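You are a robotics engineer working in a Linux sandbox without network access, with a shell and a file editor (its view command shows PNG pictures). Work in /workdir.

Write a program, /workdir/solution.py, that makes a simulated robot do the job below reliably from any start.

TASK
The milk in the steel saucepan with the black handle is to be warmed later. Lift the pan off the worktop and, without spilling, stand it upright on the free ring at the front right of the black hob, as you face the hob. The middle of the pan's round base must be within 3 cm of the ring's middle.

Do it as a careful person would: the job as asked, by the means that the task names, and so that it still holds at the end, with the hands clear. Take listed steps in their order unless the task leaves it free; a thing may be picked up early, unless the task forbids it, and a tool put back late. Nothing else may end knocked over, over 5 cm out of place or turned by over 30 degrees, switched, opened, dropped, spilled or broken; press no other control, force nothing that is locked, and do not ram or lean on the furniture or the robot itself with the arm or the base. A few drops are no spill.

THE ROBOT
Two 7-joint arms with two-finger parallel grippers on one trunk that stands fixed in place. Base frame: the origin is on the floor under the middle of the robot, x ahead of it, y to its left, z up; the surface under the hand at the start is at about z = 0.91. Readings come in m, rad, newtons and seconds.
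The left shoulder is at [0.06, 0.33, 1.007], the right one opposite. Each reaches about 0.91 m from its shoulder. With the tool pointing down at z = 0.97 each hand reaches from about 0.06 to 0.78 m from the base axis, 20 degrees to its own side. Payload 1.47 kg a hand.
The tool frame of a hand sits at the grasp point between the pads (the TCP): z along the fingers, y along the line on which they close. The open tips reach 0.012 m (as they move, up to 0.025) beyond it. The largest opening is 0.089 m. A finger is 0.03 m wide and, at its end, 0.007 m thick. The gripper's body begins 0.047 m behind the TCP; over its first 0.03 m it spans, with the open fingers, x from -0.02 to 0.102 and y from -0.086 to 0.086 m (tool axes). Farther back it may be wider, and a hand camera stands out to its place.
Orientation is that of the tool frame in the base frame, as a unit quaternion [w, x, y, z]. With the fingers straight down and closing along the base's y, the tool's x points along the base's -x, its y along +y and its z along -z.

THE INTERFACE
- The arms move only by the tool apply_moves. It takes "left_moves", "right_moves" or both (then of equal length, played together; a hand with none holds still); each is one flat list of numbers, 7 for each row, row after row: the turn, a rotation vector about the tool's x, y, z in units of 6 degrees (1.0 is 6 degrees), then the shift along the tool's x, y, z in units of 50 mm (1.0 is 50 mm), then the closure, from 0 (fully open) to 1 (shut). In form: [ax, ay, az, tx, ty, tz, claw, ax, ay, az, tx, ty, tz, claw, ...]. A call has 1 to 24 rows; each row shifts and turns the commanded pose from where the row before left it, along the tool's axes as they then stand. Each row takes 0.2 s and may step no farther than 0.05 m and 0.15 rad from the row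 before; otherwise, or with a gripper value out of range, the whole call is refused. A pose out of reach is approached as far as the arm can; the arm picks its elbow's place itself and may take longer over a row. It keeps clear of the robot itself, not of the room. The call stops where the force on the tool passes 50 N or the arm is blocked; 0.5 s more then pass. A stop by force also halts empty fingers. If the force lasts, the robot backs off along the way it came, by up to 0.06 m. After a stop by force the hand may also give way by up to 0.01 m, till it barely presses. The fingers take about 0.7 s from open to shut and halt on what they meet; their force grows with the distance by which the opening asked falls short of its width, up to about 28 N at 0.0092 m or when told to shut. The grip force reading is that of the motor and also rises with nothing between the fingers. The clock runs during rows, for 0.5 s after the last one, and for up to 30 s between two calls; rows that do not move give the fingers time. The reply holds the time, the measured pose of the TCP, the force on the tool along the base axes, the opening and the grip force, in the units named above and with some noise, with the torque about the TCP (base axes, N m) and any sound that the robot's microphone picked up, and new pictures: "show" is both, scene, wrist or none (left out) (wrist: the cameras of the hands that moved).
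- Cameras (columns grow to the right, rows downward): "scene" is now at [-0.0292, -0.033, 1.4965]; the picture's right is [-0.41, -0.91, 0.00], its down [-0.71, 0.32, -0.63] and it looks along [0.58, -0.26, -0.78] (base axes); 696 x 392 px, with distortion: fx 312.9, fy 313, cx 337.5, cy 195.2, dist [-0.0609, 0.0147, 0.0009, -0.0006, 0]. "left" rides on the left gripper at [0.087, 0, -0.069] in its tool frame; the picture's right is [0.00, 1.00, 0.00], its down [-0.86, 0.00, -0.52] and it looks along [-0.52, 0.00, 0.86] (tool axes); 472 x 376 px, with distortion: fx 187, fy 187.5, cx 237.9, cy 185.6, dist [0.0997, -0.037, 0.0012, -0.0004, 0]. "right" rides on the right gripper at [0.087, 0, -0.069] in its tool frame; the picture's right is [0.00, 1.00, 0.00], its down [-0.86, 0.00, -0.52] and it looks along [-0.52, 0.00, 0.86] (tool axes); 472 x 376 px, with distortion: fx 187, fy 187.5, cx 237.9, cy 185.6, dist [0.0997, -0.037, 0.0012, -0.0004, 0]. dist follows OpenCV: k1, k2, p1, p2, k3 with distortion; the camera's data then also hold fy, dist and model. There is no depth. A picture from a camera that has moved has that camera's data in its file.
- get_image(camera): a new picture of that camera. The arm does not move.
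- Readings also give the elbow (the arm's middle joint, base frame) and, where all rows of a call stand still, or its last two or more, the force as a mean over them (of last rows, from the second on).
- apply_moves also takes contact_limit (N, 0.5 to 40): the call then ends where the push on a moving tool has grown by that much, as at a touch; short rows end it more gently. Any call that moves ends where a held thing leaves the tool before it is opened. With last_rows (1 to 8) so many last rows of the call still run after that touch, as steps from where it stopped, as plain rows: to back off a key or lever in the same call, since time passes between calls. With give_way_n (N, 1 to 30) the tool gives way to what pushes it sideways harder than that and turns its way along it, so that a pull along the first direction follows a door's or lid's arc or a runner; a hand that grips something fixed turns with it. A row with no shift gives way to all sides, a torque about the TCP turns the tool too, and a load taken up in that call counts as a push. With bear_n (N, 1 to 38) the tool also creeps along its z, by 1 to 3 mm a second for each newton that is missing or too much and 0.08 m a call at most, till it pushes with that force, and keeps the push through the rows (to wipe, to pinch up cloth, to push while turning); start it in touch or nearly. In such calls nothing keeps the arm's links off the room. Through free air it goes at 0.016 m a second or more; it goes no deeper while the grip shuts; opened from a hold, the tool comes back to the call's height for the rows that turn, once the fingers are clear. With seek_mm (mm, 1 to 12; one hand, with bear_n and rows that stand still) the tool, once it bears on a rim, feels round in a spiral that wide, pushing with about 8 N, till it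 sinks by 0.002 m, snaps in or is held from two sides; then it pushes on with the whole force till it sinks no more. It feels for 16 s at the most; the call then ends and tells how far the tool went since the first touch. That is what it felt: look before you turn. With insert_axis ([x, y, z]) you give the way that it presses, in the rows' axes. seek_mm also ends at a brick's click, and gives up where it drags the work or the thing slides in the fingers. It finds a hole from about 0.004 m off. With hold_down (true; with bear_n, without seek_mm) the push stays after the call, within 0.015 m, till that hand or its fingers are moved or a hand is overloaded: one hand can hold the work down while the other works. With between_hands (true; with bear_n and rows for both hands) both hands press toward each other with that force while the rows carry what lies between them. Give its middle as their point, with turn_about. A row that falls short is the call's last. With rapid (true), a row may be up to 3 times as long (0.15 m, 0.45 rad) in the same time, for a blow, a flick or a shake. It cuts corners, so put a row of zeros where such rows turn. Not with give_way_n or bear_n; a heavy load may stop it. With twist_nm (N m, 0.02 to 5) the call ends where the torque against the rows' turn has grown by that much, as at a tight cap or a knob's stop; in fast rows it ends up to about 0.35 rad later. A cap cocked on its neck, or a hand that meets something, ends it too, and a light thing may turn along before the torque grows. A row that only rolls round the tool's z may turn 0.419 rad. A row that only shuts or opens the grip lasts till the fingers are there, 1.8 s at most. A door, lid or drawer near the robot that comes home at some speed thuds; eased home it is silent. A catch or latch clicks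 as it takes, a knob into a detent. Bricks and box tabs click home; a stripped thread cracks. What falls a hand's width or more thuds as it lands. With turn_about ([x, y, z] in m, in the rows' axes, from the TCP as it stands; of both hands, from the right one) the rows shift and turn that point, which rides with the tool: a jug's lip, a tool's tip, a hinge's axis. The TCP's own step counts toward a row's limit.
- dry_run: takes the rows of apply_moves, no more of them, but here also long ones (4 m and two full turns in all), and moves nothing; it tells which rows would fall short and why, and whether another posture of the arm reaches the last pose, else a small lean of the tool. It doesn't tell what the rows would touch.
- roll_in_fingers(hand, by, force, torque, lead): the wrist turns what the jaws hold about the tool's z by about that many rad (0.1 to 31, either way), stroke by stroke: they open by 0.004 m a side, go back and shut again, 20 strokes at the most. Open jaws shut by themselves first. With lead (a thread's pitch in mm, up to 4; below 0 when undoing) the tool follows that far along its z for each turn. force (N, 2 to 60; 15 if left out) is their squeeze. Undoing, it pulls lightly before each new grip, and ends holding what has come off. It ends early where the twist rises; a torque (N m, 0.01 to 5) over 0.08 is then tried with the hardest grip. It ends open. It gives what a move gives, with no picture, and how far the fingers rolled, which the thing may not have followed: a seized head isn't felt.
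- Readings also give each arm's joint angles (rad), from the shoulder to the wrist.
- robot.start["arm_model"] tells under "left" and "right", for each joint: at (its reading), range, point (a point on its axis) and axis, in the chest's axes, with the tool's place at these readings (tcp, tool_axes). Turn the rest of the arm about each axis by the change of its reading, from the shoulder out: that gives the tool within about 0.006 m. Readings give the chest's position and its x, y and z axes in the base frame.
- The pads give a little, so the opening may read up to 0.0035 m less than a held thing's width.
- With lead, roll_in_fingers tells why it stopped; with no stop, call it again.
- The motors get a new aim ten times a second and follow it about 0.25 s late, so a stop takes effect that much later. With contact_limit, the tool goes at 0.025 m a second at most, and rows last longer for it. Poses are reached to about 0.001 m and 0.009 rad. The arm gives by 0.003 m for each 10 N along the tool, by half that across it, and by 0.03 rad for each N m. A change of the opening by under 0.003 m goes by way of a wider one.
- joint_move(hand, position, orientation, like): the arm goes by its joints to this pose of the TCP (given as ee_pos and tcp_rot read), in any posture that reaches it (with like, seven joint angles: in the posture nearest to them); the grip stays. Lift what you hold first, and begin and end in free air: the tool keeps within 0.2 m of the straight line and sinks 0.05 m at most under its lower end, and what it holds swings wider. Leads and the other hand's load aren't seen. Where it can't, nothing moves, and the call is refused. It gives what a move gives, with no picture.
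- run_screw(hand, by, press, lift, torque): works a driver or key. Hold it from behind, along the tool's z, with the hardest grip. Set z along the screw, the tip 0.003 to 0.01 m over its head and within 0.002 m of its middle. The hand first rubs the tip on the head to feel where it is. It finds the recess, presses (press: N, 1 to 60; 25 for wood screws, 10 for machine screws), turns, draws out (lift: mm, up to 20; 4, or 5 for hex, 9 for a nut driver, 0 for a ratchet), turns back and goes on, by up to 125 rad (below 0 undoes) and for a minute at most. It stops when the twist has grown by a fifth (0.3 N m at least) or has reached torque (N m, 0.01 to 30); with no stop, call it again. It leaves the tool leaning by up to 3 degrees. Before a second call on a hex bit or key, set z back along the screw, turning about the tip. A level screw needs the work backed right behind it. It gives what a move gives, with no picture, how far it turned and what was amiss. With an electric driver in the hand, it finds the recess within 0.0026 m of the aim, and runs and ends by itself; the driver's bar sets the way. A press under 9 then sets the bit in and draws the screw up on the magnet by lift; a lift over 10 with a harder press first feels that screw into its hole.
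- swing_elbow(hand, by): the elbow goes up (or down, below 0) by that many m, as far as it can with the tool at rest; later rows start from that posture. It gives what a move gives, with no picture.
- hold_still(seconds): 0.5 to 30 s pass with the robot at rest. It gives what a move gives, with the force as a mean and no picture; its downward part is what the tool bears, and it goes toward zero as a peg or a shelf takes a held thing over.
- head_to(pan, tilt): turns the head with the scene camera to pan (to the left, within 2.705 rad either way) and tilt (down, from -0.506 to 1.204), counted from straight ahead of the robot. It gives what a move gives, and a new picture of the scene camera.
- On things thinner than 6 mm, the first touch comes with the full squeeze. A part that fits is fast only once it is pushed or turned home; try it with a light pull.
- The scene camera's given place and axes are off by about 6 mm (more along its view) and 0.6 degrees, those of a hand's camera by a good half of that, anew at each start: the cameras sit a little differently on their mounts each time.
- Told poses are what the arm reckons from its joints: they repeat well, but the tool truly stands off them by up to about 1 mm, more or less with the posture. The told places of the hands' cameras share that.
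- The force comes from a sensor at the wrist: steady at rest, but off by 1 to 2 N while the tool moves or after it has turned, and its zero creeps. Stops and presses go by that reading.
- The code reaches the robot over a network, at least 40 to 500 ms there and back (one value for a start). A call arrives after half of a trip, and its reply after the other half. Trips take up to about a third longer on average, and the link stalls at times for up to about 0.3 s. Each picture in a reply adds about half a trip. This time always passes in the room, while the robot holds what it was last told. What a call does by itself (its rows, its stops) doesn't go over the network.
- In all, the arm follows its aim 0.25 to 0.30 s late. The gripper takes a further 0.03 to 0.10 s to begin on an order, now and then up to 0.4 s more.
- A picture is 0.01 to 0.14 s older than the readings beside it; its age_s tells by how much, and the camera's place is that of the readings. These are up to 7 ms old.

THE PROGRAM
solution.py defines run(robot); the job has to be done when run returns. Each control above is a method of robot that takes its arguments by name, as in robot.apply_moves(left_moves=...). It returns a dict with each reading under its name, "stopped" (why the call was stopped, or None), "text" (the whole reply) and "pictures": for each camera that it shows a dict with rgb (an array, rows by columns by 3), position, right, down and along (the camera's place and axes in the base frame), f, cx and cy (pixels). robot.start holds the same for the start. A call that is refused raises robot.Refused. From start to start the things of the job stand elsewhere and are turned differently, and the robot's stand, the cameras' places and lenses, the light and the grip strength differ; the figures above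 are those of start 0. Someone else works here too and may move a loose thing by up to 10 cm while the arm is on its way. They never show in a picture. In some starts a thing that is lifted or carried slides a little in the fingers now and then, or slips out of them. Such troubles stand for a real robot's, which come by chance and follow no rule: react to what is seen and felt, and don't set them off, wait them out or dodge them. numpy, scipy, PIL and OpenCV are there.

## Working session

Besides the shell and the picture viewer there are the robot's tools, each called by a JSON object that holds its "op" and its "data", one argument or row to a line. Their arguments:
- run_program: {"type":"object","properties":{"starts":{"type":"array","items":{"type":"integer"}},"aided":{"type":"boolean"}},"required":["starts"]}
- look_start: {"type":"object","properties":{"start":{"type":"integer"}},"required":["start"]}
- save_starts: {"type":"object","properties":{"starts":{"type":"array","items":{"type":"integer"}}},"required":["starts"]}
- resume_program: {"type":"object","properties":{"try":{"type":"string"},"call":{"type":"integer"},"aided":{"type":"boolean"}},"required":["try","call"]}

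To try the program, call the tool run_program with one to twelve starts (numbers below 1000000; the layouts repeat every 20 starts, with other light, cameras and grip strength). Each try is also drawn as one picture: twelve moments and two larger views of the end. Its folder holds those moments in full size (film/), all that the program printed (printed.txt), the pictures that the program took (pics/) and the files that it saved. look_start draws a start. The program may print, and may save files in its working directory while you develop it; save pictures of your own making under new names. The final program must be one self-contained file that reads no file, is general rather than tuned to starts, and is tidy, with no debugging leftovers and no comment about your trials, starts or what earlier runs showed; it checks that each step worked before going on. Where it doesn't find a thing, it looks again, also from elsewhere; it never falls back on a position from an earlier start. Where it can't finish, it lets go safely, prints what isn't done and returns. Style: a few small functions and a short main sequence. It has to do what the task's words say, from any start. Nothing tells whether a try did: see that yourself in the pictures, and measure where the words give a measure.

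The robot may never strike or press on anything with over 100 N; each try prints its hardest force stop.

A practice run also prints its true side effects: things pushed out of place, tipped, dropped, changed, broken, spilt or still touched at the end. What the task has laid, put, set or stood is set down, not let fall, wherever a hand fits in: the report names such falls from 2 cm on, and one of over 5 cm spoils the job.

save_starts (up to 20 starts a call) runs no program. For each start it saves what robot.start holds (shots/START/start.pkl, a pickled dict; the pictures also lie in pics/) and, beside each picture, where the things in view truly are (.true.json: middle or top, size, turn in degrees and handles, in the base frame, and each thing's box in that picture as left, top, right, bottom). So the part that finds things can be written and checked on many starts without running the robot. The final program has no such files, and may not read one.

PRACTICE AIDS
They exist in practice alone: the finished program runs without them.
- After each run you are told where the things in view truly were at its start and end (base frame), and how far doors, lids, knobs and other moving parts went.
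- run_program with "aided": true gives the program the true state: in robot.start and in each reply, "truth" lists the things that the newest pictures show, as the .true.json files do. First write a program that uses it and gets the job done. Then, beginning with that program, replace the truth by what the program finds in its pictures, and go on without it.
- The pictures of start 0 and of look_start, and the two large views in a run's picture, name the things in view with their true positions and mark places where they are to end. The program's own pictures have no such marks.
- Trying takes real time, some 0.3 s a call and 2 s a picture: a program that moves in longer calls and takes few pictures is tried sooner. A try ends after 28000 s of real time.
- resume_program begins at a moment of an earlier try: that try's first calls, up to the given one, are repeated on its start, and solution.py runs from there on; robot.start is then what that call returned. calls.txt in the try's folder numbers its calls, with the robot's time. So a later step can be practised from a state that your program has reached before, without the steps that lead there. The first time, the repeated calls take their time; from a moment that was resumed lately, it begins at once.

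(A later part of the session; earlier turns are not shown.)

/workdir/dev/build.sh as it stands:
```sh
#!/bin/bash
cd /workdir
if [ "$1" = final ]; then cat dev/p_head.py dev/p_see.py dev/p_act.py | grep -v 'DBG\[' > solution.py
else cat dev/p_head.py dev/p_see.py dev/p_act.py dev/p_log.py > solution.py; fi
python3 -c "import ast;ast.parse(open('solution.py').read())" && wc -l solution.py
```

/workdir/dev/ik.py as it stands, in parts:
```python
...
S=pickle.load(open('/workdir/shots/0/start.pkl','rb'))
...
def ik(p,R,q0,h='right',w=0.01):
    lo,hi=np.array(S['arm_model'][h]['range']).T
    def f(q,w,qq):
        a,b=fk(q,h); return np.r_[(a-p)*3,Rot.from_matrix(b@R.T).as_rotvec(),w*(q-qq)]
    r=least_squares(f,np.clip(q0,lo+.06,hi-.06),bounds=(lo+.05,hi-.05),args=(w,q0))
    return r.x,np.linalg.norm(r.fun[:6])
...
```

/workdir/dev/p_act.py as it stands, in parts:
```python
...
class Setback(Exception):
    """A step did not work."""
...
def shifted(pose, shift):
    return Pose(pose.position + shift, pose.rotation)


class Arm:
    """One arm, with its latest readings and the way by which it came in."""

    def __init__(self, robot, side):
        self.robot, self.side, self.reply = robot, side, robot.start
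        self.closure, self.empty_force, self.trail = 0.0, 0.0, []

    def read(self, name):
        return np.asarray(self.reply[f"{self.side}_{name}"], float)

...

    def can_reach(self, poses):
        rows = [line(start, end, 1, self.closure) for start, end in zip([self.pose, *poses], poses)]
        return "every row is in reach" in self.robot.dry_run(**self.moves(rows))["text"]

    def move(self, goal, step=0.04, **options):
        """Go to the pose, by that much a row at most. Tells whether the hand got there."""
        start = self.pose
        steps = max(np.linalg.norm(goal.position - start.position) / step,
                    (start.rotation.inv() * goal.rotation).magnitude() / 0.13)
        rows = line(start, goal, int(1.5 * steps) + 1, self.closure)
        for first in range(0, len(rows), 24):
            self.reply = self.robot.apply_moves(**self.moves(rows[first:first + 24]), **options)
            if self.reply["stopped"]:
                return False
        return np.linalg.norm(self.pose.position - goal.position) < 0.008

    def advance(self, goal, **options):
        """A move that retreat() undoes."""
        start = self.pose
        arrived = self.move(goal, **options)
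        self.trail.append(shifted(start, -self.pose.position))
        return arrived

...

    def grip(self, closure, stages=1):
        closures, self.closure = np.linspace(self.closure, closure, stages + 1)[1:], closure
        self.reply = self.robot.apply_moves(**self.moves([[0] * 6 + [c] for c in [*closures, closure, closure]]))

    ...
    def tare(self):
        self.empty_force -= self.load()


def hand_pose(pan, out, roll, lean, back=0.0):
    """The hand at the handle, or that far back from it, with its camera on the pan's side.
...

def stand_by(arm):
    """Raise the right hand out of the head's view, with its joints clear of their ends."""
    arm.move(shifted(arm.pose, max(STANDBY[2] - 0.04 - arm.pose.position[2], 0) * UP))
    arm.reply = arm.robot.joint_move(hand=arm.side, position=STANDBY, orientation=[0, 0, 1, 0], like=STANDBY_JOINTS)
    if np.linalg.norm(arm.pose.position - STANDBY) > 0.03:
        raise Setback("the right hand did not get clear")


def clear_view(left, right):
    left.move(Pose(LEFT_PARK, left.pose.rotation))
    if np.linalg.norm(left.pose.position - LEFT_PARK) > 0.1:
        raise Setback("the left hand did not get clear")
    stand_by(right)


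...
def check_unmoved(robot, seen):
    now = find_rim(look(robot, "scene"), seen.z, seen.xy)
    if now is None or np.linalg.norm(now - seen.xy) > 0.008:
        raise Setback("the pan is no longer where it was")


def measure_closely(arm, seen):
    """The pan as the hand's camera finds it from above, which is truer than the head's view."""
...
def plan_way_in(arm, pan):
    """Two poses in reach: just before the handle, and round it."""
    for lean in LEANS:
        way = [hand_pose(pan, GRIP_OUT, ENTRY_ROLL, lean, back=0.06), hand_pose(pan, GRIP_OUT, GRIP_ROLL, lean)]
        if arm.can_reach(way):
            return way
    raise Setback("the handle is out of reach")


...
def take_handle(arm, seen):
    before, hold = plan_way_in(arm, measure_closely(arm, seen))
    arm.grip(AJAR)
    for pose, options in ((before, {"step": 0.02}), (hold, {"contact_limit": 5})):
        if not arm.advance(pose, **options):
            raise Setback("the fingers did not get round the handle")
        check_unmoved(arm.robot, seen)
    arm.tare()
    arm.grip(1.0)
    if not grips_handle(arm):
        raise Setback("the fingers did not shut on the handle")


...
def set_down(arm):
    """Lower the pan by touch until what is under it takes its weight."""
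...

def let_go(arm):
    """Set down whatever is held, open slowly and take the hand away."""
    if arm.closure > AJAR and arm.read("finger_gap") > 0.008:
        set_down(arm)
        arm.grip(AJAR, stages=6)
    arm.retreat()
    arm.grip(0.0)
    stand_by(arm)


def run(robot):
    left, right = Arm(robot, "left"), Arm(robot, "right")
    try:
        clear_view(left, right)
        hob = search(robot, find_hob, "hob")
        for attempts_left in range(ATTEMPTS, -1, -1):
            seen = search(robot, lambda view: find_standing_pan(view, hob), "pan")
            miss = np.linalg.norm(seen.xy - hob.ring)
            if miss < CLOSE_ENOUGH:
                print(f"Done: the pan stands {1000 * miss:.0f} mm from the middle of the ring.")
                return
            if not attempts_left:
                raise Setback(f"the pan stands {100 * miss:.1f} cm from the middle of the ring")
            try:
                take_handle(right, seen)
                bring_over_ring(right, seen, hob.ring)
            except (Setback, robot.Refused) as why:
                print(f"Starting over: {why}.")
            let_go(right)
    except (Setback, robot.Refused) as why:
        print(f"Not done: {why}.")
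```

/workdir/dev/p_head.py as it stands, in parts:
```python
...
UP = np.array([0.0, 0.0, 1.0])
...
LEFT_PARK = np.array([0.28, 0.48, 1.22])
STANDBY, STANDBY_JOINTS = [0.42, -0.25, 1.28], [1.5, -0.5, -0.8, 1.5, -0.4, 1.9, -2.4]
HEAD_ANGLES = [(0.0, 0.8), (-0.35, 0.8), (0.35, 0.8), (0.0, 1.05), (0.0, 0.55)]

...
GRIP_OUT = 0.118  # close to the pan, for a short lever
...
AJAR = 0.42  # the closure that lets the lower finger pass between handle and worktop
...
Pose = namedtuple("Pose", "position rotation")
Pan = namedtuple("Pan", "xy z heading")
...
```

{"op": "run_program", "data": {
  "starts": [104,113,21],
  "aided": true
}}

```text
start 104: the program ran to its end; ended at 77 s after 40 calls; force stops 0; side effects: none; picture: runs/011_start104/film.png
truly, at the start (base frame, m): milk pan middle [0.615, -0.165, 0.959], turned -90.0 degrees; hob front right ring top [0.627, 0.129, 0.916], turned -90.0 degrees; hob three zone key middle [0.472, 0.186, 0.916], slid to -0.0 (shut 0.0, open 0.002); hob two zone key middle [0.472, 0.226, 0.916], slid to -0.0 (shut 0.0, open 0.002); hob four zone key middle [0.472, 0.146, 0.916], slid to -0.0 (shut 0.0, open 0.002); hob one zone key middle [0.472, 0.266, 0.916], slid to -0.0 (shut 0.0, open 0.002); microwave door middle [0.586, -0.744, 0.991], turned to 0.0 degrees (shut 0.0, open 100.0); hob plus key middle [0.472, 0.326, 0.916], slid to -0.0 (shut 0.0, open 0.002); teaspoon middle [0.47, -0.35, 0.917], turned -80.0 degrees; hob minus key middle [0.472, 0.366, 0.916], slid to -0.0 (shut 0.0, open 0.002); hob power key middle [0.472, 0.406, 0.916], slid to -0.0 (shut 0.0, open 0.002); mug middle [0.61, -0.418, 0.957], turned -90.0 degrees; oven temperature dial middle [0.365, 0.107, 0.816], turned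 to 0.0 degrees (shut 0.0, open 260.0); microwave power dial middle [0.558, -0.974, 1.044], turned to 180.0 degrees (shut 0.0, open 180.0); oven mode dial middle [0.365, 0.447, 0.816], turned to 0.0 degrees (shut 0.0, open 270.0)
truly, at the end (base frame, m): milk pan middle [0.616, 0.054, 0.965], turned -94.0 degrees; hob front right ring top [0.627, 0.129, 0.916], turned -90.0 degrees; hob power key middle [0.472, 0.406, 0.916], slid to -0.0 (shut 0.0, open 0.002); hob minus key middle [0.472, 0.366, 0.916], slid to -0.0 (shut 0.0, open 0.002); teaspoon middle [0.47, -0.35, 0.917], turned -80.0 degrees; hob plus key middle [0.472, 0.326, 0.916], slid to -0.0 (shut 0.0, open 0.002); mug middle [0.61, -0.418, 0.957], turned -90.0 degrees; oven mode dial middle [0.365, 0.447, 0.816], turned to 0.0 degrees (shut 0.0, open 270.0); hob one zone key middle [0.472, 0.266, 0.916], slid to -0.0 (shut 0.0, open 0.002); kettle lid middle [0.81, -0.336, 1.125], turned to -0.0 degrees (shut 0.0, open 82.0); hob two zone key middle [0.472, 0.226, 0.916], slid to -0.0 (shut 0.0, open 0.002)
truly, parts that move: hob three zone key slides from 0 (shut) to 2 (open) mm: -0 at the start, -0 to -0 on the way, -0 at the end; hob two zone key slides from 0 (shut) to 2 (open) mm: -0 at the start, -0 to -0 on the way, -0 at the end; hob four zone key slides from 0 (shut) to 2 (open) mm: -0 at the start, -0 to -0 on the way, -0 at the end; hob one zone key slides from 0 (shut) to 2 (open) mm: -0 at the start, -0 to -0 on the way, -0 at the end; microwave door turns from 0 (shut) to 100 (open) degrees: 0 at the start, 0 to 0 on the way, 0 at the end; hob plus key slides from 0 (shut) to 2 (open) mm: -0 at the start, -0 to -0 on the way, -0 at the end; hob minus key slides from 0 (shut) to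 2 (open) mm: -0 at the start, -0 to -0 on the way, -0 at the end; hob power key slides from 0 (shut) to 2 (open) mm: -0 at the start, -0 to -0 on the way, -0 at the end
Done: the pan stands 2 mm from the middle of the ring.

start 113: the program ran to its end; ended at 73 s after 40 calls; force stops 0; side effects: none; picture: runs/011_start113/film.png
truly, at the start (base frame, m): milk pan middle [0.625, -0.177, 0.959], turned -90.0 degrees; hob front right ring top [0.627, 0.129, 0.916], turned -90.0 degrees; hob three zone key middle [0.472, 0.186, 0.916], slid to -0.0 (shut 0.0, open 0.002); hob four zone key middle [0.472, 0.146, 0.916], slid to -0.0 (shut 0.0, open 0.002); hob two zone key middle [0.472, 0.226, 0.916], slid to -0.0 (shut 0.0, open 0.002); hob one zone key middle [0.472, 0.266, 0.916], slid to -0.0 (shut 0.0, open 0.002); hob plus key middle [0.472, 0.326, 0.916], slid to -0.0 (shut 0.0, open 0.002); teaspoon middle [0.47, -0.35, 0.917], turned -80.0 degrees; hob minus key middle [0.472, 0.366, 0.916], slid to -0.0 (shut 0.0, open 0.002); hob power key middle [0.472, 0.406, 0.916], slid to -0.0 (shut 0.0, open 0.002); oven temperature dial middle [0.365, 0.107, 0.816], turned to 0.0 degrees (shut 0.0, open 260.0); mug middle [0.61, -0.418, 0.957], turned -90.0 degrees
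truly, at the end (base frame, m): milk pan middle [0.611, 0.052, 0.965], turned -93.0 degrees; hob front right ring top [0.627, 0.129, 0.916], turned -90.0 degrees; hob power key middle [0.472, 0.406, 0.916], slid to -0.0 (shut 0.0, open 0.002); hob minus key middle [0.472, 0.366, 0.916], slid to -0.0 (shut 0.0, open 0.002); teaspoon middle [0.47, -0.35, 0.917], turned -80.0 degrees; hob plus key middle [0.472, 0.326, 0.916], slid to -0.0 (shut 0.0, open 0.002); mug middle [0.61, -0.418, 0.957], turned -90.0 degrees; oven mode dial middle [0.365, 0.447, 0.816], turned to 0.0 degrees (shut 0.0, open 270.0); hob one zone key middle [0.472, 0.266, 0.916], slid to -0.0 (shut 0.0, open 0.002); kettle lid middle [0.81, -0.336, 1.125], turned to -0.0 degrees (shut 0.0, open 82.0); hob two zone key middle [0.472, 0.226, 0.916], slid to -0.0 (shut 0.0, open 0.002)
truly, parts that move: hob three zone key slides from 0 (shut) to 2 (open) mm: -0 at the start, -0 to -0 on the way, -0 at the end; hob four zone key slides from 0 (shut) to 2 (open) mm: -0 at the start, -0 to -0 on the way, -0 at the end; hob two zone key slides from 0 (shut) to 2 (open) mm: -0 at the start, -0 to -0 on the way, -0 at the end; hob one zone key slides from 0 (shut) to 2 (open) mm: -0 at the start, -0 to -0 on the way, -0 at the end; hob plus key slides from 0 (shut) to 2 (open) mm: -0 at the start, -0 to -0 on the way, -0 at the end; hob minus key slides from 0 (shut) to 2 (open) mm: -0 at the start, -0 to -0 on the way, -0 at the end; hob power key slides from 0 (shut) to 2 (open) mm: -0 at the start, -0 to -0 on the way, -0 at the end; oven temperature dial turns from 0 (shut) to 260 (open) degrees: 0 at the start, 0 to 0 on the way, 0 at the end
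Done: the pan stands 9 mm from the middle of the ring.

start 21: the program ran to its end; ended at 80 s after 40 calls; force stops 0; side effects: none; picture: runs/011_start21/film.png
truly, at the start (base frame, m): milk pan middle [0.486, -0.189, 0.959], turned -90.0 degrees; hob front right ring top [0.527, 0.129, 0.916], turned -90.0 degrees; hob three zone key middle [0.372, 0.187, 0.916], slid to -0.0 (shut 0.0, open 0.002); hob four zone key middle [0.372, 0.147, 0.916], slid to -0.0 (shut 0.0, open 0.002); hob two zone key middle [0.372, 0.227, 0.916], slid to -0.0 (shut 0.0, open 0.002); hob one zone key middle [0.372, 0.267, 0.916], slid to -0.0 (shut 0.0, open 0.002); hob plus key middle [0.372, 0.327, 0.916], slid to -0.0 (shut 0.0, open 0.002); hob minus key middle [0.372, 0.367, 0.916], slid to -0.0 (shut 0.0, open 0.002); hob power key middle [0.372, 0.407, 0.916], slid to -0.0 (shut 0.0, open 0.002); oven temperature dial middle [0.265, 0.107, 0.816], turned to 0.0 degrees (shut 0.0, open 260.0); teaspoon middle [0.37, -0.35, 0.917], turned -80.0 degrees; mug middle [0.51, -0.418, 0.957], turned -90.0 degrees; kettle lid middle [0.71, -0.336, 1.125], turned to -0.0 degrees (shut 0.0, open 82.0); oven mode dial middle [0.265, 0.447, 0.816], turned to 0.0 degrees (shut 0.0, open 270.0); kettle switch middle [0.613, -0.388, 0.948], turned to 0.0 degrees (shut 0.0, open 14.0); lid middle [0.77, -0.14, 1.063], turned -90.0 degrees
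truly, at the end (base frame, m): milk pan middle [0.521, 0.054, 0.965], turned -91.0 degrees; hob front right ring top [0.527, 0.129, 0.916], turned -90.0 degrees; hob power key middle [0.372, 0.407, 0.916], slid to -0.0 (shut 0.0, open 0.002); hob minus key middle [0.372, 0.367, 0.916], slid to -0.0 (shut 0.0, open 0.002); kettle lid middle [0.71, -0.336, 1.125], turned to -0.0 degrees (shut 0.0, open 82.0); hob plus key middle [0.372, 0.327, 0.916], slid to -0.0 (shut 0.0, open 0.002); mug middle [0.51, -0.418, 0.957], turned -90.0 degrees; hob one zone key middle [0.372, 0.267, 0.916], slid to -0.0 (shut 0.0, open 0.002); teaspoon middle [0.37, -0.35, 0.917], turned -80.0 degrees; oven mode dial middle [0.265, 0.447, 0.816], turned to 0.0 degrees (shut 0.0, open 270.0); hob two zone key middle [0.372, 0.227, 0.916], slid to -0.0 (shut 0.0, open 0.002); kettle switch middle [0.613, -0.388, 0.948], turned to 0.0 degrees (shut 0.0, open 14.0); kettle middle [0.71, -0.364, 1.024], turned -90.0 degrees; lid middle [0.77, -0.14, 1.063], turned -90.0 degrees; hob three zone key middle [0.372, 0.187, 0.916], slid to -0.0 (shut 0.0, open 0.002)
truly, parts that move: hob three zone key slides from 0 (shut) to 2 (open) mm: -0 at the start, -0 to -0 on the way, -0 at the end; hob four zone key slides from 0 (shut) to 2 (open) mm: -0 at the start, -0 to -0 on the way, -0 at the end; hob two zone key slides from 0 (shut) to 2 (open) mm: -0 at the start, -0 to -0 on the way, -0 at the end; hob one zone key slides from 0 (shut) to 2 (open) mm: -0 at the start, -0 to -0 on the way, -0 at the end; hob plus key slides from 0 (shut) to 2 (open) mm: -0 at the start, -0 to -0 on the way, -0 at the end; hob minus key slides from 0 (shut) to 2 (open) mm: -0 at the start, -0 to -0 on the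 way, -0 at the end; hob power key slides from 0 (shut) to 2 (open) mm: -0 at the start, -0 to -0 on the way, -0 at the end; oven temperature dial turns from 0 (shut) to 260 (open) degrees: 0 at the start, 0 to 0 on the way, 0 at the end
Done: the pan stands 1 mm from the middle of the ring.
```

```bash
cd /workdir && python3 dev/summ.py 'runs/011_*' | cut -c1-230; grep -v -e 'hold_still' -e get_image -e dbg runs/011_start113/log.txt | sed -n '6,12p;20,40p' | sed -E "s/\{'centre.*foot_top_z'//; s/apply_moves //; s/<[a-z_]*//" | cut -c1-150
```

```text
011_start104 err [-2.  0.] yaw -94.0 tilt 2.0 wrist [[3.0, 1.0, -0.0]] gap (0.0192, 0.0192, '27.5') q4 2.6 0.46/0.63 0.43/0.63 0.68/0.50 | Done: 2 mm. 
       64.5 retreat<let_go apply_moves [10] p[0.57,-0.00..)TXT right hand out of reach,approached as far as the arm can: row 2 (row 2: joint 7 at its
       67.0 stand_by<let_go apply_moves [9] p[0.57,-0.00..)TXT right hand out of reach,approached as far as the arm can: row 1 (row 1: joint 7 at its
011_start113 err [-9. -3.] yaw -93.0 tilt 4.0 wrist [[4.0, 6.0, -1.0]] gap (0.0191, 0.0191, '27.8') q4 2.6 0.49/0.57 0.48/0.60 0.77/0.49 | Done: 9 mm. 
       62.0 retreat<let_go apply_moves [9] p[0.568,-0.00..)TXT right hand out of reach,approached as far as the arm can: row 2 (row 2: joint 7 at its
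       64.6 stand_by<let_go apply_moves [9] p[0.568,-0.0..)TXT right hand out of reach,approached as far as the arm can: row 1 (row 1: joint 7 at its
011_start21 err [-2.  0.] yaw -91.0 tilt 2.0 wrist [[-4.0, 2.0, 0.0]] gap (0.0192, 0.0192, '27.8') q4 3.0 0.49/0.73 0.46/0.59 0.71/0.49 | Done: 1 mm. 
  5.7 stand_by joint_move ['right'] p[0.42,-0.25,1.28] F[0.4,-0.5,0.0] T[0.04,0.06,0.01] gap 0.0889/0.0 q[1.6,-0.3,-1.0,1.2,-0.3,2.1,-2.7]
  7.0 search head_to [0.0,0.8]
 11.4 search head_to [0.0,0.8]
 16.7 measure_closely [18] p[0.577,-0.168,1.104] F[0.4,1.1,0.8] T[-0.23,0.03,-0.01] gap 0.0889/0.1 q[1.3,-0.1,-1.0,1.9,0.1,1.0,-1.5]
 -1.0 can_reach dry_run [2] every row is in reach
 19.8 grip [3] p[0.576,-0.168,1.104] F[0.2,0.9,0.7] T[-0.19,0.0,-0.01] gap 0.0519/0.1 q[1.3,-0.1,-1.0,1.9,0.1,1.0,-1.5]
 22.4 take_handle [9] p[0.583,-0.236,1.01] F[0.5,0.2,0.2] T[-0.08,-0.01,-0.04] gap 0.0519/0.1 q[1.3,-0.4,-1.2,2.6,-0.3,-0.2,-1.7]
 40.1 carry [10] p[0.63,-0.059,1.011] F[0.0,-0.2,-6.7] T[-0.56,-0.02,0.01] gap 0.0191/28.1 q[2.8,-0.5,-2.2,2.3,0.3,-0.8,-2.3]
      TRUE milk pan [0.639, 0.055, 1.025, -94.0, 4.0] : [0.941, 1.053]}
      TRUE milk pan [0.639, 0.055, 1.025, -94.0, 3.0] : [0.941, 1.053]}
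 43.9 carry [10] p[0.63,0.019,1.011] F[0.0,-0.3,-6.8] T[-0.57,-0.02,0.01] gap 0.0191/27.9 q[3.1,-0.6,-2.2,2.1,0.6,-0.8,-2.5]
      TRUE milk pan [0.64, 0.133, 1.025, -94.0, 4.0] : [0.941, 1.053]}
 47.0 carry [4] p[0.612,0.013,1.01] F[0.3,-0.4,-6.6] T[-0.56,0.01,0.03] gap 0.0191/27.9 q[3.0,-0.5,-2.2,2.2,0.6,-0.8,-2.5]
      TRUE milk pan [0.622, 0.127, 1.024, -94.0, 3.0] : [0.941, 1.052]}
 52.2 set_down [19,3] p[0.612,0.015,0.982] F[-0.1,0.3,-4.7] T[-0.34,-0.12,0.06] gap 0.0187/27.8 q[3.1,-0.6,-2.2,2.2,0.5,-0.9,-2.4] STOP stopped in row
      TRUE milk pan [0.622, 0.128, 0.996, -94.0, 3.0] : [0.915, 1.022]}
 54.8 set_down [5,3] p[0.612,0.014,0.981] F[-0.4,0.2,-4.0] T[-0.26,-0.17,0.08] gap 0.0187/27.3 q[3.0,-0.7,-2.1,2.2,0.5,-0.9,-2.5] STOP stopped in row 
      TRUE milk pan [0.622, 0.127, 0.994, -94.0, 2.0] : [0.915, 1.02]}
      TRUE milk pan [0.622, 0.128, 0.996, -94.0, 2.0] : [0.915, 1.021]}
 59.0 grip [8] p[0.613,0.014,0.98] F[-0.2,-0.1,-0.2] T[0.01,-0.03,0.0] gap 0.0519/0.0 q[3.0,-0.7,-2.1,2.2,0.5,-0.9,-2.5]
      TRUE milk pan [0.618, 0.126, 0.992, -93.0, 0.0] : [0.916, 1.014]}
 60.8 retreat [5] p[0.568,-0.008,1.016] F[-0.3,0.1,0.3] T[-0.02,0.02,-0.01] gap 0.0519/0.0 q[3.0,-0.3,-2.0,2.1,1.4,-0.5,-2.9]
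 62.0 retreat [9] p[0.568,-0.005,1.021] F[-0.4,0.3,0.3] T[-0.04,0.0,-0.02] gap 0.0519/0.0 q[2.9,-0.3,-2.0,2.0,1.5,-0.6,-3.1] TXT right hand out of rea
 63.7 grip [3] p[0.568,-0.005,1.021] F[-0.2,0.0,0.3] T[-0.02,0.03,0.02] gap 0.0889/0.1 q[2.9,-0.3,-2.0,2.0,1.5,-0.6,-3.1]
 64.6 stand_by [9] p[0.568,-0.005,1.024] F[0.0,0.2,0.5] T[-0.06,0.06,0.0] gap 0.0889/0.1 q[2.9,-0.3,-2.0,2.0,1.6,-0.5,-3.1] TXT right hand out of reac
 68.7 stand_by joint_move ['right'] p[0.42,-0.25,1.28] F[-0.3,-0.5,-0.1] T[0.1,0.02,0.05] gap 0.0889/0.1 q[1.6,-0.3,-1.0,1.2,-0.3,2.1,-2.7]
 69.8 search head_to [0.0,0.8]
 72.7 _run_code end [] p[0.42,-0.25,1.28] F[-0.3,-0.5,0.0] T[0.11,0.03,0.06] gap 0.0889/0.0 q[1.6,-0.3,-1.0,1.2,-0.3,2.1,-2.7]
```

```bash
cd /workdir && python3 - <<'E'
s=open('dev/p_act.py').read()
a=s.index('    def advance('); b=s.index('    def grip(')
s=s[:a]+s[b:]
s=s.replace('''    """One arm, with its latest readings and the way by which it came in."""''','''    """One arm, with its latest readings."""''')
s=s.replace("self.closure, self.empty_force, self.trail = 0.0, 0.0, []","self.closure, self.empty_force = 0.0, 0.0")
s=s.replace("def can_reach(self, poses):","def can_reach(self, *poses):").replace("arm.can_reach(way)","arm.can_reach(*way)").replace("arm.advance(pose","arm.move(pose")
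a=s.index('def stand_by'); b=s.index('def clear_view')
s=s[:a]+'''def stand_by(arm):
    """Lift the right hand straight up, then take it out of the head's view by its joints."""
    position, rotation = arm.pose
    high = np.r_[position[:2], max(position[2], CLEAR_Z)]
    tops = [Pose(high, Rotation.from_euler("z", yaw, degrees=True) * rotation) for yaw in (0, 20, 40, -20)]
    arm.move(next(filter(arm.can_reach, tops), tops[0]))
    if arm.pose.position[2] > CLEAR_Z - 0.1:
        arm.reply = arm.robot.joint_move(hand=arm.side, **STANDBY)
    if np.linalg.norm(arm.pose.position - STANDBY["position"]) > 0.03:
        raise Setback("the right hand did not get clear")


'''+s[b:]
a=s.index('def let_go'); b=s.index('def run(')
s=s[:a]+'''def draw_back(arm):
    """Slide the fingers off the handle, more steeply if the elbow cannot fold far enough."""
    position, rotation = arm.pose
    steeper = [rotation * Rotation.from_euler("x", pitch, degrees=True) for pitch in (0, 20, 35)]
    backs = [Pose(position - tool.apply([0, 0, 0.06]), tool) for tool in steeper]
    arm.move(next(filter(arm.can_reach, backs), backs[0]), step=0.02)
    if np.linalg.norm(arm.pose.position - position) < 0.04:
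        raise Setback("the hand cannot get away from the handle")


def let_go(arm):
    """Set down whatever is held, open slowly and take the hand away."""
    if arm.closure > AJAR and arm.read("finger_gap") > 0.008:
        set_down(arm)
        arm.grip(AJAR, stages=6)
    if arm.closure > 0:
        draw_back(arm)
    stand_by(arm)
    arm.grip(0.0)


'''+s[b:]
s=s.replace('''    arm.grip(AJAR)
    for pose, options in ((before, {"step": 0.02}), (hold, {"contact_limit": 5})):
        if not arm.move(pose, **options):
            raise Setback("the fingers did not get round the handle")
        check_unmoved(arm.robot, seen)
    arm.tare()''','''    if not arm.move(before, step=0.02):
        raise Setback("the hand did not get to the handle")
    check_unmoved(arm.robot, seen)
    arm.grip(AJAR)
    if not arm.move(hold, contact_limit=5):
        raise Setback("the fingers did not get round the handle")
    check_unmoved(arm.robot, seen)
    arm.tare()''') if False else s
open('dev/p_act.py','w').write(s)
s=open('dev/p_head.py').read()
a=s.index('STANDBY, STANDBY_JOINTS'); b=s.index('HEAD_ANGLES')
s=s[:a]+'''STANDBY = {"position": [0.42, -0.27, 1.28], "orientation": [0, 0.5 ** 0.5, 0.5 ** 0.5, 0],
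           "like": [0.2, -0.2, 0.0, 1.2, 0.0, 2.1, -1.4]}
CLEAR_Z = 1.24
'''+s[b:]
open('dev/p_head.py','w').write(s)
E
dev/build.sh
cat > dev/q.sh <<'E'
#!/bin/bash
for d in $@; do echo "$d" | tr '\n' ' '; grep -E 'joint_move|measure_closely.*apply|grip<take|grip<let|draw_back.*apply|stand_by<let.*apply' $d/log.txt | sed -E 's/^ *[0-9.]+ ([a-z]{3}).* q(\[[^]]*\]).*/\1\2/' | sed -n '1,2p;4,7p' | tr '\n' ' '; echo; done
E
chmod +x dev/q.sh
```

```text
519 solution.py
```

{"op": "run_program", "data": {
  "starts": [204,213,218,206],
  "aided": true
}}

```text
start 204: the program ran to its end; ended at 70 s after 37 calls; force stops 0; side effects: none; picture: runs/012_start204/film.png
truly, at the start (base frame, m): milk pan middle [0.615, -0.165, 0.959], turned -90.0 degrees; hob front right ring top [0.627, 0.129, 0.916], turned -90.0 degrees; hob three zone key middle [0.472, 0.186, 0.916], slid to -0.0 (shut 0.0, open 0.002); hob four zone key middle [0.472, 0.146, 0.916], slid to -0.0 (shut 0.0, open 0.002); hob two zone key middle [0.472, 0.226, 0.916], slid to -0.0 (shut 0.0, open 0.002); hob one zone key middle [0.472, 0.266, 0.916], slid to -0.0 (shut 0.0, open 0.002); hob plus key middle [0.472, 0.326, 0.916], slid to -0.0 (shut 0.0, open 0.002); teaspoon middle [0.47, -0.35, 0.917], turned -80.0 degrees; hob minus key middle [0.472, 0.366, 0.916], slid to -0.0 (shut 0.0, open 0.002); hob power key middle [0.472, 0.406, 0.916], slid to -0.0 (shut 0.0, open 0.002); oven temperature dial middle [0.365, 0.107, 0.816], turned to 0.0 degrees (shut 0.0, open 260.0); mug middle [0.61, -0.418, 0.957], turned -90.0 degrees
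truly, at the end (base frame, m): milk pan middle [0.622, 0.055, 0.965], turned -91.0 degrees; hob front right ring top [0.627, 0.129, 0.916], turned -90.0 degrees; hob power key middle [0.472, 0.406, 0.916], slid to -0.0 (shut 0.0, open 0.002); hob minus key middle [0.472, 0.366, 0.916], slid to -0.0 (shut 0.0, open 0.002); teaspoon middle [0.47, -0.35, 0.917], turned -80.0 degrees; hob plus key middle [0.472, 0.326, 0.916], slid to -0.0 (shut 0.0, open 0.002); mug middle [0.61, -0.418, 0.957], turned -90.0 degrees; oven mode dial middle [0.365, 0.447, 0.816], turned to 0.0 degrees (shut 0.0, open 270.0); hob one zone key middle [0.472, 0.266, 0.916], slid to -0.0 (shut 0.0, open 0.002); kettle lid middle [0.81, -0.336, 1.125], turned to -0.0 degrees (shut 0.0, open 82.0); hob two zone key middle [0.472, 0.226, 0.916], slid to -0.0 (shut 0.0, open 0.002)
truly, parts that move: hob three zone key slides from 0 (shut) to 2 (open) mm: -0 at the start, -0 to -0 on the way, -0 at the end; hob four zone key slides from 0 (shut) to 2 (open) mm: -0 at the start, -0 to -0 on the way, -0 at the end; hob two zone key slides from 0 (shut) to 2 (open) mm: -0 at the start, -0 to -0 on the way, -0 at the end; hob one zone key slides from 0 (shut) to 2 (open) mm: -0 at the start, -0 to -0 on the way, -0 at the end; hob plus key slides from 0 (shut) to 2 (open) mm: -0 at the start, -0 to -0 on the way, -0 at the end; hob minus key slides from 0 (shut) to 2 (open) mm: -0 at the start, -0 to -0 on the way, -0 at the end; hob power key slides from 0 (shut) to 2 (open) mm: -0 at the start, -0 to -0 on the way, -0 at the end; oven temperature dial turns from 0 (shut) to 260 (open) degrees: 0 at the start, 0 to 0 on the way, 0 at the end
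Done: the pan stands 2 mm from the middle of the ring.

start 213: the program ran to its end; ended at 80 s after 45 calls; force stops 0; side effects: none; picture: runs/012_start213/film.png
truly, at the start (base frame, m): milk pan middle [0.625, -0.177, 0.959], turned -90.0 degrees; hob front right ring top [0.627, 0.129, 0.916], turned -90.0 degrees; hob three zone key middle [0.472, 0.186, 0.916], slid to -0.0 (shut 0.0, open 0.002); hob four zone key middle [0.472, 0.146, 0.916], slid to -0.0 (shut 0.0, open 0.002); hob two zone key middle [0.472, 0.226, 0.916], slid to -0.0 (shut 0.0, open 0.002); hob one zone key middle [0.472, 0.266, 0.916], slid to -0.0 (shut 0.0, open 0.002); hob plus key middle [0.472, 0.326, 0.916], slid to -0.0 (shut 0.0, open 0.002); hob minus key middle [0.472, 0.366, 0.916], slid to -0.0 (shut 0.0, open 0.002); microwave door middle [0.586, -0.744, 0.991], turned to 0.0 degrees (shut 0.0, open 100.0); hob power key middle [0.472, 0.406, 0.916], slid to -0.0 (shut 0.0, open 0.002); oven temperature dial middle [0.365, 0.107, 0.816], turned to 0.0 degrees (shut 0.0, open 260.0); teaspoon middle [0.47, -0.35, 0.917], turned -80.0 degrees; mug middle [0.61, -0.418, 0.957], turned -90.0 degrees; oven mode dial middle [0.365, 0.447, 0.816], turned to 0.0 degrees (shut 0.0, open 270.0); microwave power dial middle [0.558, -0.974, 1.044], turned to 180.0 degrees (shut 0.0, open 180.0)
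truly, at the end (base frame, m): milk pan middle [0.616, 0.05, 0.965], turned -92.0 degrees; hob front right ring top [0.627, 0.129, 0.916], turned -90.0 degrees; hob power key middle [0.472, 0.406, 0.916], slid to -0.0 (shut 0.0, open 0.002); hob minus key middle [0.472, 0.366, 0.916], slid to -0.0 (shut 0.0, open 0.002); teaspoon middle [0.47, -0.35, 0.917], turned -80.0 degrees; hob plus key middle [0.472, 0.326, 0.916], slid to -0.0 (shut 0.0, open 0.002); mug middle [0.61, -0.418, 0.957], turned -90.0 degrees; oven mode dial middle [0.365, 0.447, 0.816], turned to 0.0 degrees (shut 0.0, open 270.0); hob one zone key middle [0.472, 0.266, 0.916], slid to -0.0 (shut 0.0, open 0.002); kettle lid middle [0.81, -0.336, 1.125], turned to -0.0 degrees (shut 0.0, open 82.0); hob two zone key middle [0.472, 0.226, 0.916], slid to -0.0 (shut 0.0, open 0.002)
truly, parts that move: hob three zone key slides from 0 (shut) to 2 (open) mm: -0 at the start, -0 to -0 on the way, -0 at the end; hob four zone key slides from 0 (shut) to 2 (open) mm: -0 at the start, -0 to -0 on the way, -0 at the end; hob two zone key slides from 0 (shut) to 2 (open) mm: -0 at the start, -0 to -0 on the way, -0 at the end; hob one zone key slides from 0 (shut) to 2 (open) mm: -0 at the start, -0 to -0 on the way, -0 at the end; hob plus key slides from 0 (shut) to 2 (open) mm: -0 at the start, -0 to -0 on the way, -0 at the end; hob minus key slides from 0 (shut) to 2 (open) mm: -0 at the start, -0 to -0 on the way, -0 at the end; microwave door turns from 0 (shut) to 100 (open) degrees: 0 at the start, 0 to 0 on the way, 0 at the end; hob power key slides from 0 (shut) to 2 (open) mm: -0 at the start, -0 to -0 on the way, -0 at the end
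Done: the pan stands 6 mm from the middle of the ring.

start 218: the program ran to its end; ended at 77 s after 42 calls; force stops 0; side effects: none; picture: runs/012_start218/film.png
truly, at the start (base frame, m): milk pan middle [0.633, -0.227, 0.959], turned -90.0 degrees; hob front right ring top [0.627, 0.079, 0.916], turned -90.0 degrees; hob three zone key middle [0.472, 0.136, 0.916], slid to -0.0 (shut 0.0, open 0.002); hob two zone key middle [0.472, 0.176, 0.916], slid to -0.0 (shut 0.0, open 0.002); hob four zone key middle [0.472, 0.096, 0.916], slid to -0.0 (shut 0.0, open 0.002); hob one zone key middle [0.472, 0.216, 0.916], slid to -0.0 (shut 0.0, open 0.002); hob plus key middle [0.472, 0.276, 0.916], slid to -0.0 (shut 0.0, open 0.002); hob minus key middle [0.472, 0.316, 0.916], slid to -0.0 (shut 0.0, open 0.002); teaspoon middle [0.47, -0.4, 0.917], turned -80.0 degrees; hob power key middle [0.472, 0.356, 0.916], slid to -0.0 (shut 0.0, open 0.002); oven temperature dial middle [0.365, 0.057, 0.816], turned to 0.0 degrees (shut 0.0, open 260.0)
truly, at the end (base frame, m): milk pan middle [0.615, 0.0, 0.965], turned -91.0 degrees; hob front right ring top [0.627, 0.079, 0.916], turned -90.0 degrees; hob power key middle [0.472, 0.356, 0.916], slid to -0.0 (shut 0.0, open 0.002); hob minus key middle [0.472, 0.316, 0.916], slid to -0.0 (shut 0.0, open 0.002); teaspoon middle [0.47, -0.4, 0.917], turned -80.0 degrees; hob plus key middle [0.472, 0.276, 0.916], slid to -0.0 (shut 0.0, open 0.002); oven mode dial middle [0.365, 0.397, 0.816], turned to 0.0 degrees (shut 0.0, open 270.0); mug middle [0.61, -0.468, 0.957], turned -90.0 degrees; kettle lid middle [0.81, -0.386, 1.125], turned to -0.0 degrees (shut 0.0, open 82.0);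 hob one zone key middle [0.472, 0.216, 0.916], slid to -0.0 (shut 0.0, open 0.002)
truly, parts that move: hob three zone key slides from 0 (shut) to 2 (open) mm: -0 at the start, -0 to -0 on the way, -0 at the end; hob two zone key slides from 0 (shut) to 2 (open) mm: -0 at the start, -0 to -0 on the way, -0 at the end; hob four zone key slides from 0 (shut) to 2 (open) mm: -0 at the start, -0 to -0 on the way, -0 at the end; hob one zone key slides from 0 (shut) to 2 (open) mm: -0 at the start, -0 to -0 on the way, -0 at the end; hob plus key slides from 0 (shut) to 2 (open) mm: -0 at the start, -0 to -0 on the way, -0 at the end; hob minus key slides from 0 (shut) to 2 (open) mm: -0 at the start, -0 to -0 on the way, -0 at the end; hob power key slides from 0 (shut) to 2 (open) mm: -0 at the start, -0 to -0 on the way, -0 at the end; oven temperature dial turns from 0 (shut) to 260 (open) degrees: 0 at the start, 0 to 0 on the way, 0 at the end
Done: the pan stands 8 mm from the middle of the ring.

start 206: the program ran to its end; ended at 78 s after 44 calls; force stops 0; side effects: none; picture: runs/012_start206/film.png
truly, at the start (base frame, m): milk pan middle [0.493, -0.234, 0.959], turned -90.0 degrees; hob front right ring top [0.527, 0.079, 0.916], turned -90.0 degrees; microwave door middle [0.486, -0.794, 0.991], turned to 0.0 degrees (shut 0.0, open 100.0); hob three zone key middle [0.372, 0.137, 0.916], slid to -0.0 (shut 0.0, open 0.002); hob four zone key middle [0.372, 0.097, 0.916], slid to -0.0 (shut 0.0, open 0.002); hob two zone key middle [0.372, 0.177, 0.916], slid to -0.0 (shut 0.0, open 0.002); teaspoon middle [0.37, -0.4, 0.917], turned -80.0 degrees; hob one zone key middle [0.372, 0.217, 0.916], slid to -0.0 (shut 0.0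, open 0.002); mug middle [0.51, -0.468, 0.957], turned -90.0 degrees; hob plus key middle [0.372, 0.277, 0.916], slid to -0.0 (shut 0.0, open 0.002); hob minus key middle [0.372, 0.317, 0.916], slid to -0.0 (shut 0.0, open 0.002); hob power key middle [0.372, 0.357, 0.916], slid to -0.0 (shut 0.0, open 0.002); kettle switch middle [0.613, -0.438, 0.948], turned to 0.0 degrees (shut 0.0, open 14.0); oven temperature dial middle [0.265, 0.057, 0.816], turned to 0.0 degrees (shut 0.0, open 260.0); microwave power dial middle [0.458, -1.024, 1.044], turned to 180.0 degrees (shut 0.0, open 180.0); microwave turntable middle [0.651, -0.803, 0.898], turned to 0.0 degrees (shut 0.0, open 90.0)
truly, at the end (base frame, m): milk pan middle [0.517, 0.002, 0.965], turned -92.0 degrees; hob front right ring top [0.527, 0.079, 0.916], turned -90.0 degrees; hob power key middle [0.372, 0.357, 0.916], slid to -0.0 (shut 0.0, open 0.002); kettle lid middle [0.71, -0.386, 1.125], turned to -0.0 degrees (shut 0.0, open 82.0); hob minus key middle [0.372, 0.317, 0.916], slid to -0.0 (shut 0.0, open 0.002); hob plus key middle [0.372, 0.277, 0.916], slid to -0.0 (shut 0.0, open 0.002); mug middle [0.51, -0.468, 0.957], turned -90.0 degrees; teaspoon middle [0.37, -0.4, 0.917], turned -80.0 degrees; oven mode dial middle [0.265, 0.397, 0.816], turned to 0.0 degrees (shut 0.0, open 270.0); hob one zone key middle [0.372, 0.217, 0.916], slid to -0.0 (shut 0.0, open 0.002); lid middle [0.77, -0.19, 1.063], turned -90.0 degrees; kettle switch middle [0.613, -0.438, 0.948], turned to 0.0 degrees (shut 0.0, open 14.0); kettle middle [0.71, -0.414, 1.024], turned -90.0 degrees; hob two zone key middle [0.372, 0.177, 0.916], slid to -0.0 (shut 0.0, open 0.002)
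truly, parts that move: microwave door turns from 0 (shut) to 100 (open) degrees: 0 at the start, 0 to 0 on the way, 0 at the end; hob three zone key slides from 0 (shut) to 2 (open) mm: -0 at the start, -0 to -0 on the way, -0 at the end; hob four zone key slides from 0 (shut) to 2 (open) mm: -0 at the start, -0 to -0 on the way, -0 at the end; hob two zone key slides from 0 (shut) to 2 (open) mm: -0 at the start, -0 to -0 on the way, -0 at the end; hob one zone key slides from 0 (shut) to 2 (open) mm: -0 at the start, -0 to -0 on the way, -0 at the end; hob plus key slides from 0 (shut) to 2 (open) mm: -0 at the start, -0 to -0 on the way, -0 at the end; hob minus key slides from 0 (shut) to 2 (open) mm: -0 at the start, -0 to -0 on the way, -0 at the end; hob power key slides from 0 (shut) to 2 (open) mm: -0 at the start, -0 to -0 on the way, -0 at the end
Done: the pan stands 5 mm from the middle of the ring.
```

```bash
cd /workdir && python3 dev/summ.py 'runs/012_*' | cut -c1-230; dev/q.sh runs/012_*
```

```text
012_start204 err [1. 1.] yaw -91.0 tilt 1.0 wrist [[-8.0, 4.0, 1.0]] gap (0.0195, 0.0195, '27.9') q4 2.6 0.48/0.60 0.44/0.69 0.80/0.48 | Done: 2 mm. 
012_start206 err [-3. -2.] yaw -92.0 tilt 3.0 wrist [[2.0, 3.0, -1.0]] gap (0.0191, 0.0191, '27.7') q4 3.0 0.46/0.73 0.42/0.53 0.75/0.56 | Done: 5 mm. 
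012_start213 err [-5. -4.] yaw -92.0 tilt 3.0 wrist [[0.0, 3.0, 0.0]] gap (0.0192, 0.0192, '25.8') q4 2.6 0.41/0.56 0.49/0.67 0.74/0.53 | Done: 6 mm. 
       -1.0 can_reach<stand_by dry_run [1] right hand would fall short: row 1 (row 1: joint 1 at its end (1 is at the shoulder); short by 0.034 m and 0.0 rad; another posture o
012_start218 err [-7. -4.] yaw -91.0 tilt 3.0 wrist [[3.0, 6.0, 1.0]] gap (0.0189, 0.0192, '28.4') q4 2.5 0.55/0.60 0.47/0.66 0.80/0.52 | Done: 8 mm. 
runs/012_start204 sta[0.2,-0.1,-0.0,1.2,-0.0,2.0,-1.4] mea[0.3,-0.1,-0.0,1.9,0.2,1.0,-1.6] gri[2.0,-1.0,-1.6,2.6,0.3,-0.8,-2.9] gri[2.9,-0.8,-2.0,2.1,0.5,-1.0,-2.7] dra[2.8,-0.7,-1.9,2.4,0.5,-1.0,-2.6] sta[3.0,0.2,-2.5,2.1,0.4,-0.1,-1.9] 
runs/012_start206 sta[0.1,-0.1,0.0,1.2,0.0,2.0,-1.4] mea[0.3,-0.5,-0.1,2.3,0.2,1.1,-1.6] gri[1.3,-0.9,-1.4,3.0,-0.0,-0.7,-2.7] gri[2.7,-0.5,-1.9,2.6,0.5,-1.1,-2.3] dra[2.3,-0.3,-1.5,2.8,0.5,-1.0,-2.2] sta[0.0,-0.7,0.6,2.4,0.9,0.1,-2.3] 
runs/012_start213 sta[0.1,-0.1,0.0,1.2,0.0,2.0,-1.4] mea[0.2,-0.0,0.0,1.8,0.3,1.0,-1.6] gri[2.0,-0.9,-1.7,2.5,0.1,-0.7,-2.7] gri[2.9,-0.8,-2.0,2.2,0.5,-0.9,-2.6] dra[2.7,-0.6,-1.9,2.4,0.5,-1.0,-2.5] sta[1.5,-0.3,-0.8,2.1,0.5,0.1,-2.5] 
runs/012_start218 sta[0.2,-0.1,-0.0,1.2,-0.0,2.0,-1.4] mea[0.2,-0.1,-0.1,1.9,0.3,1.0,-1.7] gri[1.8,-0.9,-1.7,2.5,-0.0,-0.6,-2.7] gri[2.7,-0.7,-2.0,2.3,0.4,-0.9,-2.6] dra[2.5,-0.6,-1.8,2.5,0.4,-0.9,-2.5] sta[0.0,-0.3,0.5,2.1,1.0,0.0,-2.5] 
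```

```bash
cd /workdir && cat > dev/sim.py <<'E'
import sys; sys.path.insert(0,'dev')
from ik import *
DBG={}
exec(open('dev/p_head.py').read()+open('dev/p_see.py').read()+open('dev/p_act.py').read())
np.set_printoptions(precision=2,suppress=True,linewidth=200)
M=S['arm_model']['right']; lo,hi=np.array(M['range']).T
def jac(q):
    R=np.eye(3); t=np.array([0,0,1.007]); P=[];A=[]
    for a,p,ax,qi in zip(M['at'],M['point'],M['axis'],q):
        ax=np.array(ax)/np.linalg.norm(ax); p=np.array(p); P.append(R@p+t); A.append(R@ax)
        Ri=Rot.from_rotvec(ax*(qi-a)).as_matrix(); t=t+R@(p-Ri@p); R=R@Ri
    tcp=R@np.array(M['tcp'])+t; P=np.array(P);A=np.array(A)
    return tcp,R@np.array(M['tool_axes']).T,np.r_[np.cross(A,tcp-P).T,A.T],P
def follow(q,goal,n=25):
    p0,R0,_,_=jac(q); R0=Rot.from_matrix(R0); rv=(R0.inv()*goal.rotation).as_rotvec()
    for t in np.linspace(0,1,n+1)[1:]:
        p=p0+t*(goal.position-p0); R=R0*Rot.from_rotvec(rv*t)
        for _ in range(4):
            a,b,J,_=jac(q); e=np.r_[p-a,(R*Rot.from_matrix(b).inv()).as_rotvec()]
            q=np.clip(q+J.T@np.linalg.solve(J@J.T+1e-5*np.eye(6),e),lo,hi)
    return q
def solve(goal,like):
    return ik(goal.position,goal.rotation.as_matrix(),np.array(like,float))
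if __name__=='__main__':
  for xy,ring in (([0.618,-0.09],[0.627,0.129]),([0.637,-0.152],[0.627,0.079]),([0.497,-0.159],[0.527,0.079]),([0.591,-0.041],[0.627,0.179])):
    pan=Pan(np.array(xy),0.91,-np.pi/2); hold=hand_pose(pan,GRIP_OUT,12,30); end=shifted(hold,np.r_[np.array(ring)-xy,0.035])
    q=np.array([0.15,-0.1,0,1.2,0,2.0,-1.4]); out=[]
    for g in (hand_pose(pan,0.012,70,30,0.173),hand_pose(pan,GRIP_OUT,32,30,0.06),hold,end): q=follow(q,g); out.append(q)
    print(*out)
    q,e=solve(shifted(hand_pose(pan,GRIP_OUT,12,30,0.06),0.09*UP),[0.2,-0.2,0,2.7,-0.7,-0.5,-1.3]); out=[q]
    for g in (hand_pose(pan,GRIP_OUT,12,30,0.06),hold,end): q=follow(q,g); out.append(q)
    print('   J',*out)
E
python3 dev/sim.py; grep -E 'take_handle.*apply' runs/012_start204/log.txt | sed -E 's/ F.* q/ q/'
```

```text
[ 0.23 -0.1   0.05  1.89  0.22  0.99 -1.52] [ 0.97 -0.25 -0.65  2.39  1.62  0.02 -3.05] [-1.52 -1.68  1.46  2.53  2.78  1.43 -3.05] [-1.3  -1.72  1.4   2.12  2.56  0.9  -2.69]
   J [ 0.04 -0.12 -0.23  2.53 -1.03 -0.74 -1.08] [ 0.06  0.14 -0.21  2.64 -0.73 -0.99 -1.42] [ 0.11  0.31 -0.16  2.46 -0.62 -0.97 -1.44] [ 0.63  0.37 -0.03  2.21  0.19 -0.7  -1.8 ]
[ 0.17 -0.08 -0.03  1.86  0.26  1.03 -1.67] [ 0.53 -0.19 -0.44  2.38  1.48  0.25 -3.05] [-0.12  0.05  0.12  2.31  2.28  0.62 -3.05] [ 1.86  1.36 -1.65  2.2   2.55  0.83 -3.05]
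   J [-0.09  0.01 -0.29  2.37 -1.24 -0.86 -0.95] [-0.08  0.23 -0.27  2.49 -0.97 -1.04 -1.3 ] [-0.02  0.38 -0.21  2.34 -0.85 -1.   -1.31] [ 0.52  0.31 -0.04  2.31 -0.01 -0.74 -1.68]
[ 0.22 -0.55 -0.03  2.28  0.22  1.07 -1.59] [ 0.49 -0.87 -0.53  2.97  0.31  0.07 -2.35] [ 1.32 -0.98 -1.4   2.99  0.03 -0.65 -2.74] [ 2.55 -0.57 -1.67  2.55  0.57 -1.05 -2.5 ]
   J [-0.18 -0.44 -0.42  2.76 -1.53 -0.85 -0.9 ] [-0.13 -0.11 -0.46  2.95 -1.17 -1.09 -1.44] [-0.01  0.08 -0.34  2.84 -0.9  -1.13 -1.5 ] [ 0.52  0.1   0.15  2.62  0.25 -0.85 -1.83]
[ 0.27 -0.13  0.12  1.93  0.19  0.96 -1.39] [ 1.22 -0.37 -0.78  2.63  0.67 -0.25 -2.39] [ 2.17 -0.7  -1.78  2.6   0.1  -0.87 -2.46] [ 3.05 -0.76 -2.05  1.97  0.66 -0.92 -2.73]
   J [ 0.14 -0.23 -0.14  2.67 -0.77 -0.66 -1.24] [ 0.13  0.06 -0.07  2.75 -0.48 -0.97 -1.54] [ 0.18  0.25 -0.04  2.57 -0.39 -0.96 -1.57] [ 0.69  0.45  0.04  2.07  0.4  -0.67 -1.96]
 16.3 measure_closely<take_handle apply_moves [10] p[0.569,-0.151,1.104] q[0.3,-0.1,-0.0,1.9,0.2,1.0,-1.6]
 19.7 grip<take_handle apply_moves [3] p[0.569,-0.151,1.104] q[0.3,-0.1,-0.0,1.9,0.2,1.0,-1.6]
 22.6 take_handle<run apply_moves [10] p[0.565,-0.226,1.009] q[1.4,-0.4,-1.0,2.5,1.2,-0.2,-3.1]
 26.3 take_handle<run apply_moves [5,5] p[0.608,-0.203,0.975] q[2.0,-1.0,-1.6,2.6,0.3,-0.8,-2.9]
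 29.9 grip<take_handle apply_moves [3] p[0.608,-0.203,0.975] q[2.0,-1.0,-1.6,2.6,0.3,-0.8,-2.9]
```

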